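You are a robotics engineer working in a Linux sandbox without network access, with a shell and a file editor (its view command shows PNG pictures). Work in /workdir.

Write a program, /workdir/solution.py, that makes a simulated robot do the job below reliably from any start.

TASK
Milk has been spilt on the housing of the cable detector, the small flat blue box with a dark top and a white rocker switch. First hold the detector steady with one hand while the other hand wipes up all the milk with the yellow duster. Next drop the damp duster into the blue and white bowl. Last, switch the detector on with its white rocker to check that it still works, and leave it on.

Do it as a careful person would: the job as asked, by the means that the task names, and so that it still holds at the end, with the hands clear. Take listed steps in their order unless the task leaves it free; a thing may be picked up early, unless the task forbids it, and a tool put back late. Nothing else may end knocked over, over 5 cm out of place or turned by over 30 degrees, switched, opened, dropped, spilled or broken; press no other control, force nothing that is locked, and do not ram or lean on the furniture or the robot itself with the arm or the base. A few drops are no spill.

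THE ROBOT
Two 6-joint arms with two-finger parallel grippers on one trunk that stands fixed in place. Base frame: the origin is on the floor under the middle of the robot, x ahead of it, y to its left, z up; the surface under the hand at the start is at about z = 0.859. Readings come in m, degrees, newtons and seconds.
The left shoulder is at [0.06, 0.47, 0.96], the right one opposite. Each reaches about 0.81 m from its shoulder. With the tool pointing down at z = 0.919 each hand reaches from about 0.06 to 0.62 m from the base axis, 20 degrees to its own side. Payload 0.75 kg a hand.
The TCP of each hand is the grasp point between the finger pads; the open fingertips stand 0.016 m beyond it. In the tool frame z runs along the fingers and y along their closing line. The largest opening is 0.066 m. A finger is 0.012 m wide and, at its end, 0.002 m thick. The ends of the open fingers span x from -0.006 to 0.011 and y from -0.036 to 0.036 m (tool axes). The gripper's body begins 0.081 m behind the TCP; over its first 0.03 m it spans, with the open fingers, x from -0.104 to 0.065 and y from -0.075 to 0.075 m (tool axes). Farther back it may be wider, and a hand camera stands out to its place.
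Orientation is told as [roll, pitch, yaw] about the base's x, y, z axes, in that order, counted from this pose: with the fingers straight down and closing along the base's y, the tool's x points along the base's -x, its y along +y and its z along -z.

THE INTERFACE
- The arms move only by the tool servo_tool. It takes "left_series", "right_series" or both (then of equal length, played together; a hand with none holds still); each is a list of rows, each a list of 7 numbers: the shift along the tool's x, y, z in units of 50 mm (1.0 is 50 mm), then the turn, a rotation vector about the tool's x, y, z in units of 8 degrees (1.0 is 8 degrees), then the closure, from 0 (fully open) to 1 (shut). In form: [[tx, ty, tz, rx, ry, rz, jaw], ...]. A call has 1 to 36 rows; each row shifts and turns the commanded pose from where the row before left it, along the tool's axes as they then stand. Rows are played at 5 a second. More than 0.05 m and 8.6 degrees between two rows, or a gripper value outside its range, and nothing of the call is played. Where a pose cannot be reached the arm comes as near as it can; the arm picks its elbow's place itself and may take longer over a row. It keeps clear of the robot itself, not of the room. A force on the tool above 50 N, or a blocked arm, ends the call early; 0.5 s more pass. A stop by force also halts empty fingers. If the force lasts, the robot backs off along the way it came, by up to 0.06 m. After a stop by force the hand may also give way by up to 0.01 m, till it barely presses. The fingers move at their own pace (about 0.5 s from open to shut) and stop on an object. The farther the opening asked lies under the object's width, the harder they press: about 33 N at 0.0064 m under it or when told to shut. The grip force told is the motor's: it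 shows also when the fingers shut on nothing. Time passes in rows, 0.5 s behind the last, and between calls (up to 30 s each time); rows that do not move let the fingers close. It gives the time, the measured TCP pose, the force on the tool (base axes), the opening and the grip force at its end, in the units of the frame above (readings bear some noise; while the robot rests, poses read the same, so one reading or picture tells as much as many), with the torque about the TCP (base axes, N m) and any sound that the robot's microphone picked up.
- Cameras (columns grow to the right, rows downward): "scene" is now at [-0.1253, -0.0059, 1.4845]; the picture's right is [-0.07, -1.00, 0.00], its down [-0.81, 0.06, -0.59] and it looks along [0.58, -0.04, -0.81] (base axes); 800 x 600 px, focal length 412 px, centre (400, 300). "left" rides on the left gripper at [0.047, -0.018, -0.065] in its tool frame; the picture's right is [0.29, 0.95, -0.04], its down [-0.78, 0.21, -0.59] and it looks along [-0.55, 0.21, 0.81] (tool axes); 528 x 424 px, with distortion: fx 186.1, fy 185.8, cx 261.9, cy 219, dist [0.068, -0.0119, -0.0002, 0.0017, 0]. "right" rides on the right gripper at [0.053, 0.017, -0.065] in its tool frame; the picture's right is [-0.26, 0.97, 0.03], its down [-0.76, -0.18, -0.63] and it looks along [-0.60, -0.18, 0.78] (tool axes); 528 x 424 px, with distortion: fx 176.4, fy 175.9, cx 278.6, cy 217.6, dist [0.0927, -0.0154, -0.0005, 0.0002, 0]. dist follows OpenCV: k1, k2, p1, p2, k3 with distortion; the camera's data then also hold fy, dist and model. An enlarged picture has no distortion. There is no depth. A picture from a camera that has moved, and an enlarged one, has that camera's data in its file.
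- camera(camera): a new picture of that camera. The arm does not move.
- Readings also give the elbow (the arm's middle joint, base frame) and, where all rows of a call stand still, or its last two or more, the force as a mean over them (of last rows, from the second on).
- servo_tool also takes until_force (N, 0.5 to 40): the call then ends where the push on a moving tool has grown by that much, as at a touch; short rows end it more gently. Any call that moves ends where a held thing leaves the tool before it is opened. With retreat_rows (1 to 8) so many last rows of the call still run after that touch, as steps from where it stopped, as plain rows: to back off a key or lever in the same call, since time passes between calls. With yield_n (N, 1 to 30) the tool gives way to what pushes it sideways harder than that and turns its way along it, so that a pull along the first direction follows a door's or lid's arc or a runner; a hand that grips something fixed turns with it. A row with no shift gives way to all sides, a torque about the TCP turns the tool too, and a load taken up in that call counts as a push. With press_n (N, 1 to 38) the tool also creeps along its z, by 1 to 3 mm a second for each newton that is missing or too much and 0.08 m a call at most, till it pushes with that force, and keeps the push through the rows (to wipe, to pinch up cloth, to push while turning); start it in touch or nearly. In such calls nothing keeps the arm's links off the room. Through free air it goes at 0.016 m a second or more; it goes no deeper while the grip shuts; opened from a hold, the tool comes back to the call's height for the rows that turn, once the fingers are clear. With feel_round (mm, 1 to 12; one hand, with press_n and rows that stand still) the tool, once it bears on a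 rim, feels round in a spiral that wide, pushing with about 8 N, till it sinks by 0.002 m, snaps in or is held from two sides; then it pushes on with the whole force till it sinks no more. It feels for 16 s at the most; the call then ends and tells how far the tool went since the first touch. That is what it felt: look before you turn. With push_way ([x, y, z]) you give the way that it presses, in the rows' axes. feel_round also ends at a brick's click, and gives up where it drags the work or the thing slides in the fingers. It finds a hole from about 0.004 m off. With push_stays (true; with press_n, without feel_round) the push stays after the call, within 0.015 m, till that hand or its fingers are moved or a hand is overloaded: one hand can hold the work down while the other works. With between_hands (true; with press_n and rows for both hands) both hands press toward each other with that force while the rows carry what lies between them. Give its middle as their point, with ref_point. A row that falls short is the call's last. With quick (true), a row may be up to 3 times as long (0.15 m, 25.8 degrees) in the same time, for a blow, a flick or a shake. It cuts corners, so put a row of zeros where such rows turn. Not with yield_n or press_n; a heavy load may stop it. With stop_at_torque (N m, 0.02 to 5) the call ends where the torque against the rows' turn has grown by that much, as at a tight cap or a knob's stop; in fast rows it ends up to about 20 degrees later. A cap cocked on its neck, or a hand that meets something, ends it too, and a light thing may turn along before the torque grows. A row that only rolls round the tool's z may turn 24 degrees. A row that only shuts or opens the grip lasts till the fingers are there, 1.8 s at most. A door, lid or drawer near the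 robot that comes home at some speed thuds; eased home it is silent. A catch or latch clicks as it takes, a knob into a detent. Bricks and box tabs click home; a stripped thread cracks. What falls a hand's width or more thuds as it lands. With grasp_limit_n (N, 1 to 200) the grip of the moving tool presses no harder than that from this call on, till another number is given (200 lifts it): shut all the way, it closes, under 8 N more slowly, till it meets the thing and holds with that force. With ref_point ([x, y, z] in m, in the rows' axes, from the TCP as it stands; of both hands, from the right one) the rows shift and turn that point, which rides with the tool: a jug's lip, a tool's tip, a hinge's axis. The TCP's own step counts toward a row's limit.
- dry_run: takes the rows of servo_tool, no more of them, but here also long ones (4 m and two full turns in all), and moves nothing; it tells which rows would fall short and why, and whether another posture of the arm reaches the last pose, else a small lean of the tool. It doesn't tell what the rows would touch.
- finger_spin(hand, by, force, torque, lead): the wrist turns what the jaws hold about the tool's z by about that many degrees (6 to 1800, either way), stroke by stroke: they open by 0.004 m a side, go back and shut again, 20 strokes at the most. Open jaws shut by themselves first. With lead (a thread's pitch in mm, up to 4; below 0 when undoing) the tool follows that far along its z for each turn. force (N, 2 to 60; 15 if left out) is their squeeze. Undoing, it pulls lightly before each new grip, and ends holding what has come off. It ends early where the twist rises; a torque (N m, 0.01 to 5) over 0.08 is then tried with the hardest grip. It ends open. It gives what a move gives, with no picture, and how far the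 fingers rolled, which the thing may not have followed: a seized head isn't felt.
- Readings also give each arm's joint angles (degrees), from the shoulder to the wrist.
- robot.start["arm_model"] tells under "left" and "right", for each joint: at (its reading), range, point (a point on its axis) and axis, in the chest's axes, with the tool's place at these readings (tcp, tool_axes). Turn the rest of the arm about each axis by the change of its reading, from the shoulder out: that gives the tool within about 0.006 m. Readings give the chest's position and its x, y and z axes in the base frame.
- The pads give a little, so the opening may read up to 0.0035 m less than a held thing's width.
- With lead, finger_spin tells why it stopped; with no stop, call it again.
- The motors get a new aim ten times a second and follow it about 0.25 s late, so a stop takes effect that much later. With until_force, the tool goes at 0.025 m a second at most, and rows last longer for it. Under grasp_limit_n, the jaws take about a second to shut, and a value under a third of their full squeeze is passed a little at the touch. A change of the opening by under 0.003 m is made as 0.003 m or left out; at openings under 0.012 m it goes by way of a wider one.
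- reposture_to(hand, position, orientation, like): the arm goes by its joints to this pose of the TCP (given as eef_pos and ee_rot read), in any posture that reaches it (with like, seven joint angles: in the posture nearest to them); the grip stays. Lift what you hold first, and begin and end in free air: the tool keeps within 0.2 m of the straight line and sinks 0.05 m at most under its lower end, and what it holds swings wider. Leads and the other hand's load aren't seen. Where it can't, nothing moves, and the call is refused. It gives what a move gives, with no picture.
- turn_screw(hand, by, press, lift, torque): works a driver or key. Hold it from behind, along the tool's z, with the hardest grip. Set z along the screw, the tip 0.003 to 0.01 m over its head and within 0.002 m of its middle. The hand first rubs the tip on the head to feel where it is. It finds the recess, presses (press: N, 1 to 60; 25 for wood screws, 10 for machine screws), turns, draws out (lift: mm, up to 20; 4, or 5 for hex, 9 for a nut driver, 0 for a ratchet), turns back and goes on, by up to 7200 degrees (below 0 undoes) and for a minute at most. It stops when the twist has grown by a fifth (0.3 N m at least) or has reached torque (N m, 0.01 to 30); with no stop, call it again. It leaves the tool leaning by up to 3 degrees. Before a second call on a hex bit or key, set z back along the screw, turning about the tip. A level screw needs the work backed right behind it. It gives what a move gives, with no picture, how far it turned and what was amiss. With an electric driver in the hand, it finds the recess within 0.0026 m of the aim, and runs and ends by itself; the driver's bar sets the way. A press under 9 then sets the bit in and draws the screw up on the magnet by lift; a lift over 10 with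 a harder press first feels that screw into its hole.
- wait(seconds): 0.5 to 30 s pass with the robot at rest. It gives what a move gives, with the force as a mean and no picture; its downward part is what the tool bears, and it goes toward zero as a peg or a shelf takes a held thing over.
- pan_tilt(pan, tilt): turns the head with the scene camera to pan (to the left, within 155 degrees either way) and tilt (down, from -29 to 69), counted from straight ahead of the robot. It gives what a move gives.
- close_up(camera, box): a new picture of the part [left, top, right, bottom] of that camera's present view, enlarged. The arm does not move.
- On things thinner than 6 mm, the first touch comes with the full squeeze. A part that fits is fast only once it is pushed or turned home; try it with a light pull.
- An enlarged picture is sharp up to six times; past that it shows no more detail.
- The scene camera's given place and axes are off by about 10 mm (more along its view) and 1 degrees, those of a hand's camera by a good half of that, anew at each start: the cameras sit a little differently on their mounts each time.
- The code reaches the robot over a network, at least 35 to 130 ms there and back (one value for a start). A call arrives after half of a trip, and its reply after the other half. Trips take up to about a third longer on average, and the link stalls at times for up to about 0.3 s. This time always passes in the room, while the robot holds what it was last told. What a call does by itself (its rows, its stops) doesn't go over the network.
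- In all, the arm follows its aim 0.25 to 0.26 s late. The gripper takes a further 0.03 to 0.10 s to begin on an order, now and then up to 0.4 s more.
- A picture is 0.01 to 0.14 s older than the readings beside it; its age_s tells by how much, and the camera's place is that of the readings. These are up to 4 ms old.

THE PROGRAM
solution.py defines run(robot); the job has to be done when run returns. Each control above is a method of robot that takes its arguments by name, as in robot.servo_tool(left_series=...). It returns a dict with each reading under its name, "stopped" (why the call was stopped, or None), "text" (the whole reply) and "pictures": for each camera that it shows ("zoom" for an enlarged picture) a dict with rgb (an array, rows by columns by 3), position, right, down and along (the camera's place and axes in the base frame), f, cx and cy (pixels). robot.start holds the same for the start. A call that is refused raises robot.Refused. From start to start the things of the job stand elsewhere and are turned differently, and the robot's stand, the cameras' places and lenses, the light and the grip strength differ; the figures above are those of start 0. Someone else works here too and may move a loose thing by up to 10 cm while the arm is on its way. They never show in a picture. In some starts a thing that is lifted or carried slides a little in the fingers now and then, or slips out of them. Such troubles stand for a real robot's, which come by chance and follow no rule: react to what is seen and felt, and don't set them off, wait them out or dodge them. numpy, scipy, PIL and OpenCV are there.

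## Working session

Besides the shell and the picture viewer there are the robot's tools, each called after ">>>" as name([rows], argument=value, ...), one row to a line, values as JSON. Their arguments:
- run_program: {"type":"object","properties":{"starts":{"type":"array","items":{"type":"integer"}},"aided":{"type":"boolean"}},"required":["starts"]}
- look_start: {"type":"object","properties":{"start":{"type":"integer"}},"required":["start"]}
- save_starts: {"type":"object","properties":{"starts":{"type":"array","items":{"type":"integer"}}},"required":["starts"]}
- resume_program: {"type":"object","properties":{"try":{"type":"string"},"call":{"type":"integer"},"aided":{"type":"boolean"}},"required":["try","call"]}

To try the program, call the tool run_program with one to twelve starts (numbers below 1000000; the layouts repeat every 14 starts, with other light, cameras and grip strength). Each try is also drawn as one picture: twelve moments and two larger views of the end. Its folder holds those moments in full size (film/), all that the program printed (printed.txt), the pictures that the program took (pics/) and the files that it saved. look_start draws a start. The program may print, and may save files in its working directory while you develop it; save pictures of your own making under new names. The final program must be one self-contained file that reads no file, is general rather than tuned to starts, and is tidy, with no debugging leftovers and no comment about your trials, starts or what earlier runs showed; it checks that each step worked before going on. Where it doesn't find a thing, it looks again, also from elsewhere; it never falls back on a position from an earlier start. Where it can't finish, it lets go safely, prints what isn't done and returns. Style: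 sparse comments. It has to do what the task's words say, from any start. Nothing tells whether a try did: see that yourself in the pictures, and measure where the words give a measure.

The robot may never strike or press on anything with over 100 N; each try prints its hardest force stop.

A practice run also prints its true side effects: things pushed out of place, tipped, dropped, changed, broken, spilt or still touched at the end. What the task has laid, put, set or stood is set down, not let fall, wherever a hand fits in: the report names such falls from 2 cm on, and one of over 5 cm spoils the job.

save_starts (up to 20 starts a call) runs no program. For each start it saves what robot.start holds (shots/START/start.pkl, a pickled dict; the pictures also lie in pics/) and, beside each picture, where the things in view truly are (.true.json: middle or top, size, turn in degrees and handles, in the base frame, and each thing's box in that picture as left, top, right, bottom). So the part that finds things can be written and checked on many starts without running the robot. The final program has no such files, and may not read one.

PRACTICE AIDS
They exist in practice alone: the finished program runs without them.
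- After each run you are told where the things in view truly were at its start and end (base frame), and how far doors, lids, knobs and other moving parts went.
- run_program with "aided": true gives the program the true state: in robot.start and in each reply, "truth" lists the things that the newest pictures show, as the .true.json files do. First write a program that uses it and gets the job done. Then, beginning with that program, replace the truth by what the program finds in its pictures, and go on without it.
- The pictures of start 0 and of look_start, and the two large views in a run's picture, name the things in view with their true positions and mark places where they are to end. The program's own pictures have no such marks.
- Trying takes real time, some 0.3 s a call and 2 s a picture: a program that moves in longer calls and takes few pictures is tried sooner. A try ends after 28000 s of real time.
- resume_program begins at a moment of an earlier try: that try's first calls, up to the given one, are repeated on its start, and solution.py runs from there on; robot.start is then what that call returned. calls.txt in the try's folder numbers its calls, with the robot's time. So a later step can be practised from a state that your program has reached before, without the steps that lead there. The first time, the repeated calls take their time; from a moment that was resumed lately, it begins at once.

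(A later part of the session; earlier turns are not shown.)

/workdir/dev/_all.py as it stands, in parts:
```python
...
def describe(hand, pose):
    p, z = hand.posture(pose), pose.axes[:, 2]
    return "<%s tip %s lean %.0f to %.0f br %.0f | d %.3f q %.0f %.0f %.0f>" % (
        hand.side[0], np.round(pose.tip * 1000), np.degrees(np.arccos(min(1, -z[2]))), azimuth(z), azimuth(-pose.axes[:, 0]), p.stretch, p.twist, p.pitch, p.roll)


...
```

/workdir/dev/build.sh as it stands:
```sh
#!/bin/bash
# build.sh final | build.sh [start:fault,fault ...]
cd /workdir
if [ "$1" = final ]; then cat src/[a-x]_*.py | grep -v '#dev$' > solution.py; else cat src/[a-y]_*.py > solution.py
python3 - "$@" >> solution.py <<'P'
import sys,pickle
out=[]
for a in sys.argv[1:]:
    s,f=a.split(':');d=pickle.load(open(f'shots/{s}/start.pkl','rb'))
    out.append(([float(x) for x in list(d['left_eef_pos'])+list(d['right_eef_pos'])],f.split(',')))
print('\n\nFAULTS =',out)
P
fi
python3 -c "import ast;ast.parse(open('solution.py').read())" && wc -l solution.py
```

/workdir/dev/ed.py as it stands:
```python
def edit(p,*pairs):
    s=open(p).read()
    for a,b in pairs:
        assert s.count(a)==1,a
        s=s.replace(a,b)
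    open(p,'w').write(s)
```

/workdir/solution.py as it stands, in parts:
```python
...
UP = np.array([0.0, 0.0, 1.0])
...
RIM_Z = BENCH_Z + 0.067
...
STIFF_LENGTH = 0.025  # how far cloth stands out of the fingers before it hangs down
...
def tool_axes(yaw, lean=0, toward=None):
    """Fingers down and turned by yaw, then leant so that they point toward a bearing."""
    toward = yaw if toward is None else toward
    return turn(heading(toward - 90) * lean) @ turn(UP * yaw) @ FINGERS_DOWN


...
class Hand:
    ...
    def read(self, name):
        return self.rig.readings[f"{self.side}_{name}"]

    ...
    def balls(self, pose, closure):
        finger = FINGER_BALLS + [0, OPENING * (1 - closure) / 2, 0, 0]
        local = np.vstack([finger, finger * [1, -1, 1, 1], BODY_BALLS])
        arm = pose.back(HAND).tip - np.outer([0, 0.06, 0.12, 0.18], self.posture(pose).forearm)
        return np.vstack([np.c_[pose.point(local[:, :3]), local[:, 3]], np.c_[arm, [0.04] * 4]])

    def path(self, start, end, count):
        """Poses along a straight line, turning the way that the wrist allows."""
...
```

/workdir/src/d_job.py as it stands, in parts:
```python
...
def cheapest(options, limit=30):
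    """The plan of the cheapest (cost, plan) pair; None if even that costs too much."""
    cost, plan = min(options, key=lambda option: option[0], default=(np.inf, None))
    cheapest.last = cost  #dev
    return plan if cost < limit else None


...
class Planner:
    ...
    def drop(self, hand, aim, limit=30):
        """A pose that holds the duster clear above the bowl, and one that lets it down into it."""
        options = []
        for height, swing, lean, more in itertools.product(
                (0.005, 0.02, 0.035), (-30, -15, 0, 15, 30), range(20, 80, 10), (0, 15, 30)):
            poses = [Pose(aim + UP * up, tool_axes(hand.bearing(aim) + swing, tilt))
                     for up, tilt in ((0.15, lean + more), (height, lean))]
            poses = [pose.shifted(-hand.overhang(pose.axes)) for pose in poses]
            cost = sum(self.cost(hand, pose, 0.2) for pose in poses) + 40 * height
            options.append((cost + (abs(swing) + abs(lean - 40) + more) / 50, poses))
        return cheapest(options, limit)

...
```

View /workdir/dev/v.png

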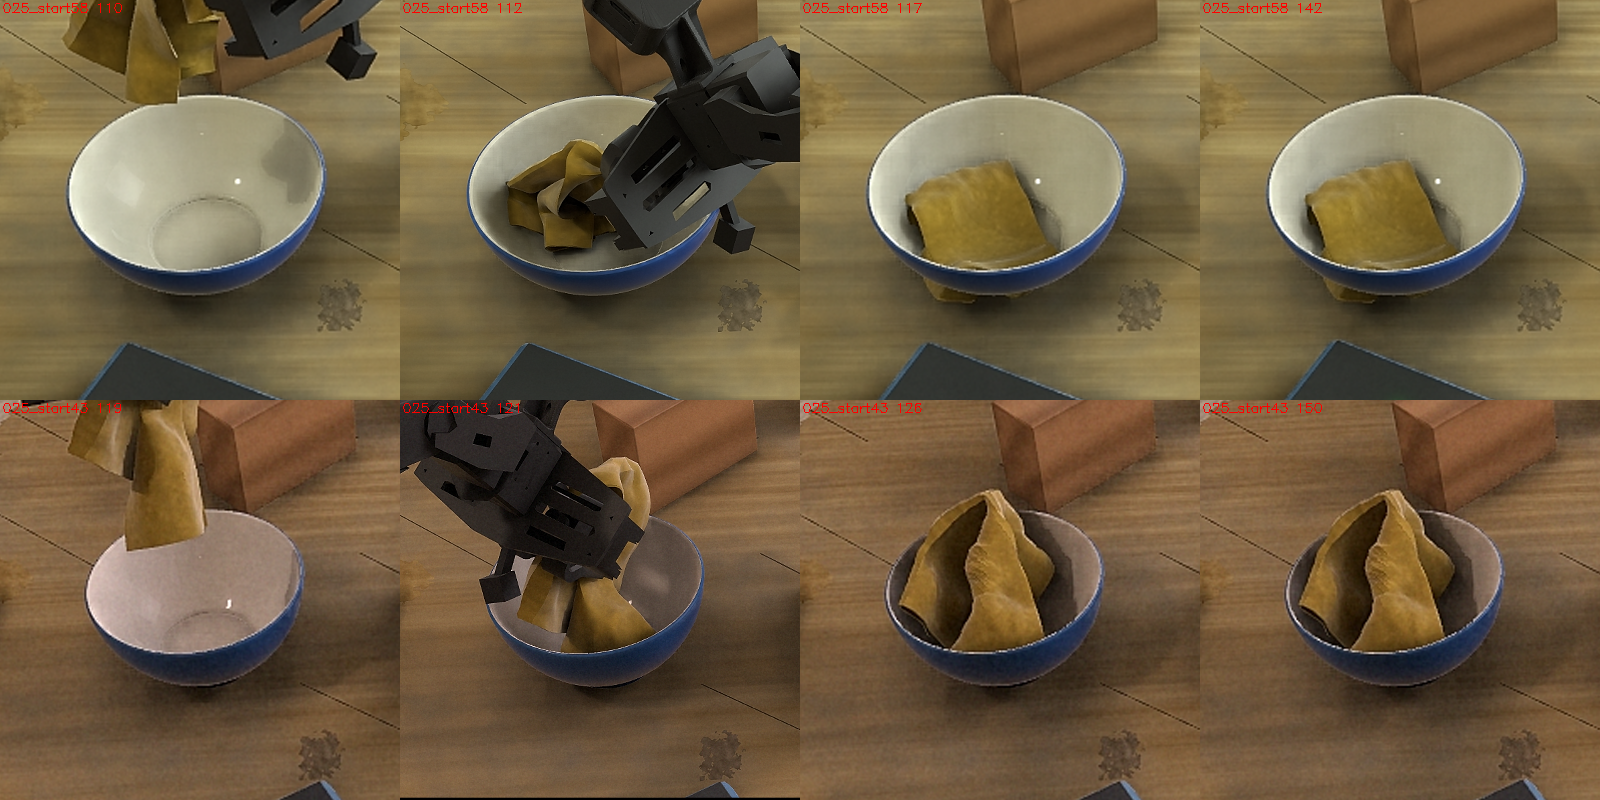

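View /workdir/runs/025_start58/film.png

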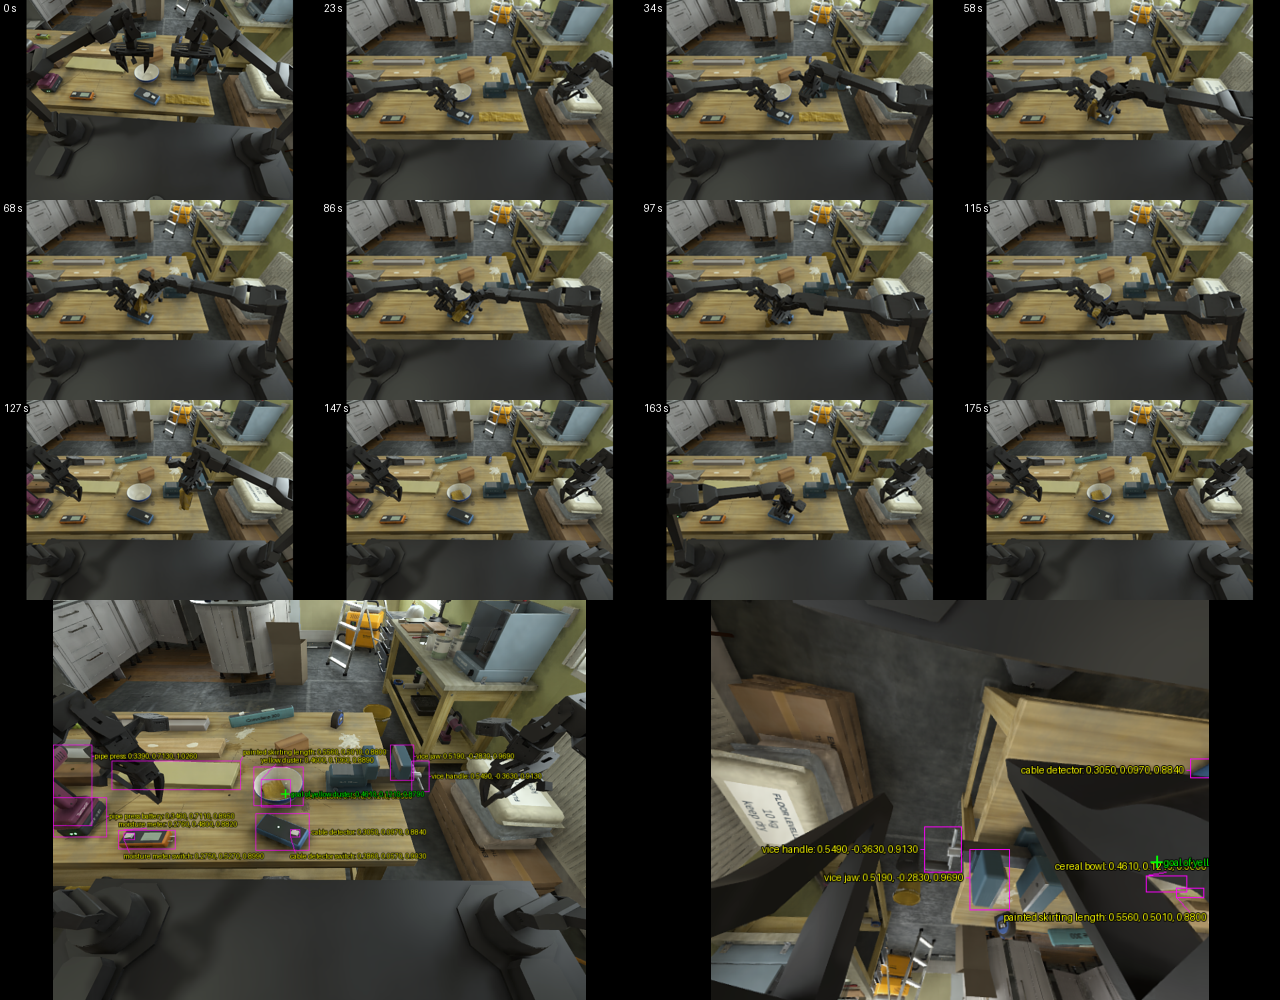

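```bash
cd /workdir && grep -n "def bowl_points" -A10 solution.py; grep -n "RIM_Z" solution.py | head -2; cp -r src dev/src_025; python3 - <<'E'
import sys;sys.path.insert(0,'dev')
from ed import edit
edit('src/d_job.py',('''                (0.005, 0.02, 0.035), (-30, -15, 0, 15, 30), range(20, 80, 10), (0, 15, 30)):''',
'''                np.arange(-0.02, 0.04, 0.012), range(-30, 45, 15), range(20, 80, 10), (0, 15, 30)):'''))
s=open('dev/t6.py').read()
s=s[:s.index("    out=[]")]+'''    o=[]
    for h,take in((j.left,60),(j.right,0)):
        h.fold=-STIFF_LENGTH*UP@tool_axes(0,take)
        t=time.time();p=j.plan.drop(h,b.bowl.centre)
        if p and cheapest.last<6:
            B=h.balls(p[1],.2);g=(b.obstacles.query(B[:,:3])[0]-B[:,3])
            o.append('%.1f h %d gap %d ball %d %s'%(cheapest.last,(p[1].tip[2]-RIM_Z)*1e3,g.min()*1e3,g.argmin(),describe(h,p[1])[24:]))
    print(s,' || '.join(o),'%.1f'%(time.time()-t))
'''
open('dev/t16.py','w').write(s)
E
dev/build.sh; python3 dev/t16.py
```

```text
411:def bowl_points(bowl):
412-    return np.array([bowl.centre + heading(angle) * (bowl.half[0] - drop / 3) - UP * drop
413-                     for angle in range(0, 360, 6) for drop in (0, 0.02, 0.04)])
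414-
415-
416-def find_clutter(view, plate, bowl):
417-    """Points that other things may fill: those that stand on the bench and hide it."""
418-    floor = WORK_AREA.grown(0.1).grid(0.01)
419-    wood = bench_colour(view.colours(floor))
420-    top = largest(ndi.binary_opening(is_warm(view.colours(floor), wood), iterations=2))
421-    outline = cv2.convexHull(np.argwhere(top)[:, ::-1].astype(np.int32))
26:RIM_Z = BENCH_Z + 0.067
275:        offsets = np.array([view.onto(points, RIM_Z + up) - bowl.centre - UP * up
1449 solution.py
0 -0.0 h -20 gap 19 ball 10 lean 20 to -32 br -32 | d 0.557 q -0 62 0> 0.3
1 0.0 h -20 gap 17 ball 10 lean 20 to -32 br -32 | d 0.536 q 0 58 -0> 0.3
2 -0.3 h -20 gap 19 ball 10 lean 20 to -41 br -41 | d 0.497 q 0 52 0> || 0.3 h -8 gap 15 ball 10 lean 40 to 56 br 56 | d 0.573 q -0 43 -0> 0.3
3 1.0 h 16 gap 23 ball 10 lean 40 to -25 br -25 | d 0.573 q -0 46 0> 0.3
4 0.0 h -20 gap 18 ball 10 lean 20 to -34 br -34 | d 0.535 q 0 58 -0> || 2.9 h 16 gap 20 ball 4 lean 60 to 38 br 38 | d 0.585 q -37 30 43> 0.3
5 2.0 h 28 gap 19 ball 10 lean 50 to -35 br -35 | d 0.562 q -26 36 34> 0.3
6 0.1 h -20 gap 17 ball 10 lean 20 to -39 br -39 | d 0.546 q 0 60 -0> || 1.4 h 4 gap 13 ball 1 lean 50 to 37 br 37 | d 0.566 q -27 35 36> 0.3
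7 0.0 h -20 gap 18 ball 10 lean 20 to -39 br -39 | d 0.510 q -0 54 0> || 1.0 h 4 gap 17 ball 1 lean 50 to 55 br 55 | d 0.557 q 0 28 -0> 0.3
8 0.6 h -8 gap 14 ball 10 lean 30 to -25 br -25 | d 0.552 q 0 51 -0> 0.3
9 0.1 h -20 gap 17 ball 10 lean 20 to -38 br -38 | d 0.518 q -0 55 -0> || 1.1 h 4 gap 13 ball 4 lean 50 to 54 br 54 | d 0.572 q 0 31 -0> 0.3
10 -0.3 h -20 gap 18 ball 10 lean 20 to -39 br -39 | d 0.502 q -0 53 0> || 0.9 h 4 gap 17 ball 1 lean 50 to 55 br 55 | d 0.563 q 0 29 -0> 0.3
11 0.1 h -20 gap 17 ball 10 lean 20 to -35 br -35 | d 0.514 q -0 55 0> || 1.8 h 16 gap 18 ball 1 lean 60 to 39 br 39 | d 0.577 q -39 28 46> 0.3
12 0.6 h -8 gap 14 ball 10 lean 30 to -28 br -28 | d 0.551 q -0 50 -0> 0.3
13 0.2 h -20 gap 17 ball 10 lean 20 to -28 br -28 | d 0.575 q 0 67 -0> 0.3
```

```bash
cd /workdir && python3 - <<'E'
import sys;sys.path.insert(0,'dev')
from ed import edit
edit('src/d_job.py',('np.arange(-0.02, 0.04, 0.012), range(-30, 45, 15)','(-0.01, 0.005, 0.02, 0.035), range(-30, 45, 15)'))
E
dev/build.sh; python3 dev/t16.py | sed 's/ to [^>]*>//g'; dev/build.sh final && python3 dev/lint.py | head -2; sed -n 1,260p solution.py
```

```text
1449 solution.py
0 0.3 h -10 gap 28 ball 10 lean 20 0.3
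1 0.3 h -10 gap 27 ball 10 lean 20 0.2
2 0.0 h -10 gap 28 ball 10 lean 20 || 0.4 h -10 gap 13 ball 5 lean 40 0.2
3 1.1 h 5 gap 12 ball 10 lean 40 0.2
4 0.3 h -10 gap 28 ball 10 lean 20 || 3.1 h 5 gap 11 ball 4 lean 60 0.2
5 2.2 h 35 gap 25 ball 10 lean 50 0.2
6 0.3 h -10 gap 25 ball 1 lean 20 || 1.4 h 5 gap 14 ball 1 lean 50 0.2
7 0.3 h -10 gap 28 ball 10 lean 20 || 1.0 h 5 gap 18 ball 1 lean 50 0.2
8 0.7 h 5 gap 13 ball 10 lean 40 0.2
9 0.3 h -10 gap 25 ball 1 lean 20 || 1.1 h 5 gap 14 ball 4 lean 50 0.4
10 0.0 h -10 gap 28 ball 10 lean 20 || 0.9 h 5 gap 18 ball 1 lean 50 0.2
11 0.3 h -10 gap 25 ball 4 lean 20 || 1.9 h 20 gap 22 ball 1 lean 60 0.2
12 0.7 h 5 gap 13 ball 10 lean 40 0.2
13 0.6 h -10 gap 27 ball 10 lean 20 0.2
1337 solution.py
unused name SPREAD 739
undefined set()
"""Wipe the milk off the cable detector, drop the duster into the bowl, switch the detector on.

Things are placed in the frame of the scene camera. Each hand ties itself to that frame
by looking at them with its own camera, and finds heights by pressing.
"""
import contextlib
import copy
import itertools
from dataclasses import dataclass, replace

import cv2
import numpy as np
from scipy import ndimage as ndi
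from scipy.optimize import least_squares
from scipy.spatial import cKDTree
from scipy.spatial.transform import Rotation

UP = np.array([0.0, 0.0, 1.0])
FINGERS_DOWN = np.diag([-1.0, 1.0, -1.0])
TIP = 0.016
OPENING = 0.066

# Rough sizes, to know the things by. The bench's nominal height only fixes the scene frame.
BENCH_Z = 0.859
PLATE_Z = BENCH_Z + 0.0305
RIM_Z = BENCH_Z + 0.067
PLATE_HALF = np.array([0.070, 0.029])
DUSTER_HALF = np.array([0.130, 0.035])
ROCKER_HALF = np.array([0.010, 0.008])


class Failed(Exception):
    """The job can't be finished."""


class Retry(Exception):
    """A step has to begin again after a new look."""


def heading(degrees):
    return np.array([np.cos(np.radians(degrees)), np.sin(np.radians(degrees)), 0.0])


def azimuth(v):
    return np.degrees(np.arctan2(v[1], v[0]))


def turn(vector):
    return Rotation.from_rotvec(vector, degrees=True).as_matrix()


def turn_of(matrix):
    return Rotation.from_matrix(matrix).as_rotvec(degrees=True)


def at_height(point, z):
    return np.array([point[0], point[1], z])


def length(v):
    return np.linalg.norm(v, axis=-1)


def ramp(x, zero, one):
    return np.clip((x - zero) / (one - zero), 0, 1).astype(np.float32)


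@dataclass
class Patch:
    """A level rectangle."""
    centre: np.ndarray
    yaw: float
    half: np.ndarray

    @property
    def axes(self):
        return np.array([heading(self.yaw), heading(self.yaw + 90)])

    def point(self, uv):
        return self.centre + np.asarray(uv) @ self.axes

    def local(self, points):
        return (points - self.centre) @ self.axes.T

    def distance(self, points):
        out = np.abs(self.local(points)) - self.half
        return length(np.maximum(out, 0)) + np.minimum(out.max(-1), 0)

    def grown(self, margin):
        return replace(self, half=self.half + margin)

    def corners(self):
        return self.point(np.array([[1, 1], [1, -1], [-1, -1], [-1, 1]]) * self.half)

    def grid(self, step):
        u, v = (np.arange(-n, n + 1) * step for n in np.round(self.half / step))
        return self.point(np.dstack(np.meshgrid(u, v, indexing="ij")))


def square(centre, half):
    return Patch(centre, 0.0, np.array([half, half]))


WORK_AREA = Patch(np.array([0.53, 0.0, BENCH_Z]), 0.0, np.array([0.42, 0.48]))
CLOSE_AREA = Patch(np.array([0.53, 0.0, BENCH_Z + 0.02]), 0.0, np.array([0.40, 0.32]))


class View:
    """A picture and the place it was taken from."""

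    def __init__(self, picture):
        self.rgb = np.asarray(picture["rgb"])
        self.position = np.array(picture["position"], float)
        u, _, vt = np.linalg.svd([picture["right"], picture["down"], picture["along"]])
        self.axes = u @ vt
        self.focal = np.array([picture["f"], picture.get("fy") or picture["f"]])
        self.middle = np.array([picture["cx"], picture["cy"]])
        self.dist = np.zeros(5) if picture.get("dist") is None else picture["dist"]

    def moved(self, pivot, shift, rotation):
        view = copy.copy(self)
        view.position = pivot + rotation @ (self.position - pivot) + shift
        view.axes = self.axes @ rotation.T
        return view

    def blank(self, corners):
        """Blacks out a convex body."""
        self.rgb = self.rgb.copy()
        outline = cv2.convexHull(self.project(corners).astype(np.int32))
        cv2.fillConvexPoly(self.rgb, outline, (0, 0, 0))
        cv2.polylines(self.rgb, [outline], True, (0, 0, 0), 24)

    def hides(self, balls, points):
        """Whether any of these balls covers a point."""
        rays = points - self.position
        rays = rays[..., None, :] / length(rays)[..., None, None]
        return (length(np.cross(rays, balls[:, :3] - self.position)) < balls[:, 3] + 0.012).any(-1)

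    def project(self, points):
        c = (points - self.position) @ self.axes.T
        depth = np.maximum(c[..., 2], 0.42 * length(c))
        x, y = c[..., 0] / depth, c[..., 1] / depth
        k1, k2, p1, p2, k3 = self.dist
        r = x * x + y * y
        gain = 1 + r * (k1 + r * (k2 + r * k3))
        bent = [x * gain + 2 * p1 * x * y + p2 * (r + 2 * x * x),
                y * gain + 2 * p2 * x * y + p1 * (r + 2 * y * y)]
        return np.stack(bent, -1) * self.focal + self.middle

    def colours(self, grid, blur=0.8):
        """Log colours at a grid of points; black where the picture ends."""
        uv = (self.project(grid) - 0.5).astype(np.float32)
        uv[(grid - self.position) @ self.axes[2] < 0.45 * length(grid - self.position)] = -9
        smooth = cv2.GaussianBlur(self.rgb.astype(np.float32), (0, 0), blur)
        return np.log(cv2.remap(smooth, uv[..., 0], uv[..., 1], cv2.INTER_LINEAR) + 4)

    def onto(self, points, z):
        """Slides points along their lines of sight to a height."""
        ray = points - self.position
        return self.position + ray * (z - self.position[2]) / ray[..., 2:]

    def box(self, patch):
        size = np.array(self.rgb.shape[1::-1])
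        uv = np.clip(self.project(patch.corners()), 0, size)
        half = size * np.clip((np.ptp(uv, axis=0) / size).max(), 1 / 6, 1) / 2
        middle = np.clip((uv.min(0) + uv.max(0)) / 2, half, size - half)
        return [int(round(v)) for v in (*(middle - half), *(middle + half))]


def is_seen(colours):
    return colours.max(-1) > 2


def blueness(colours):
    return colours[..., 2] - colours[..., 0]


def yellowness(colours):
    return 0.2 * colours[..., 0] + 0.8 * colours[..., 1] - colours[..., 2]


def bench_colour(colours):
    flat = colours.reshape(-1, 3)
    warm = flat[(blueness(flat) < -0.12) & (flat.max(1) > 4.0)]
    return np.median(warm if len(warm) > 50 else flat, axis=0)


def mean_over(image, mask):
    return cv2.filter2D(image, -1, (mask / mask.sum()).astype(np.float32),
                        borderType=cv2.BORDER_CONSTANT)


def largest(mask):
    labels, count = ndi.label(mask)
    return labels == 1 + np.argmax(np.bincount(labels.ravel())[1:]) if count else mask


def best_match(grid, options, score_map):
    """The score, place and option at which a score map is highest."""
    best = (-np.inf, None, None)
    for option in options:
        score = score_map(option)
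        cell = np.unravel_index(score.argmax(), score.shape)
        if score[cell] > best[0]:
            best = (score[cell], grid[cell], option)
    return best


def stencil(half, yaw, step):
    """Distances from a turned rectangle, on a grid around it."""
    shape = Patch(np.zeros(3), yaw, half)
    return shape.distance(square(shape.centre, length(half) + 0.025).grid(step))


def spot_plate(view, area):
    """Roughly finds the detector's top: a dark rectangle in a blue border."""
    step = 0.002
    grid = replace(area, centre=at_height(area.centre, PLATE_Z)).grid(step)
    colours = view.colours(grid)
    light = colours.max(2) - bench_colour(colours).max()
    dark = ramp(light, -0.15, -0.4) * ramp(np.abs(blueness(colours)), 0.42, 0.25)
    dark *= is_seen(colours)
    blue = ramp(blueness(colours), 0.15, 0.4)

    def score_map(yaw):
        d = stencil(PLATE_HALF, yaw, step)
        border = (d > 0.002) & (d < 0.012)
        return (mean_over(dark, (d < -0.002) & (d > -0.011)) - mean_over(dark, border)
                + np.minimum(mean_over(blue, border), 0.25))

    score, centre, yaw = best_match(grid, range(0, 180, 5), score_map)
    return Patch(centre, float(yaw), PLATE_HALF) if score > 0.8 else None


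def spot_flat_duster(view, area, least_score):
    step = 0.004
    grid = replace(area, centre=at_height(area.centre, BENCH_Z + 0.003)).grid(step)
    colours = view.colours(grid)
    excess = yellowness(colours) - yellowness(bench_colour(colours))
    yellow = 0.7 * ramp(excess, 0.03, 0.16) + 0.3 * ramp(excess, 0.1, 0.5)

    def score_map(yaw):
        d = stencil(DUSTER_HALF, yaw, step)
        return mean_over(yellow, d < 0) - mean_over(yellow, (d > 0.004) & (d < 0.022))

    score, centre, yaw = best_match(grid, range(0, 180, 2), score_map)
    return Patch(centre, float(yaw), DUSTER_HALF) if score > least_score else None


class Cloth:
    """Tells the duster by the colour that it had when it lay flat."""

    def __init__(self, view, duster):
        self.colour = np.median(view.colours(duster.grown(-0.008).grid(0.004)), axis=(0, 1))
        around = duster.grown(0.1).grid(0.004)
        wood = bench_colour(view.colours(around)[duster.distance(around) > 0.01])
        self.level = 0.45 * yellowness(self.colour) + 0.55 * yellowness(wood)
        self.grid = WORK_AREA.grid(0.002) + UP * 0.01
        self.others = ndi.binary_dilation(self.alike(view), iterations=3)
        self.others &= duster.distance(self.grid) > 0.03
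```

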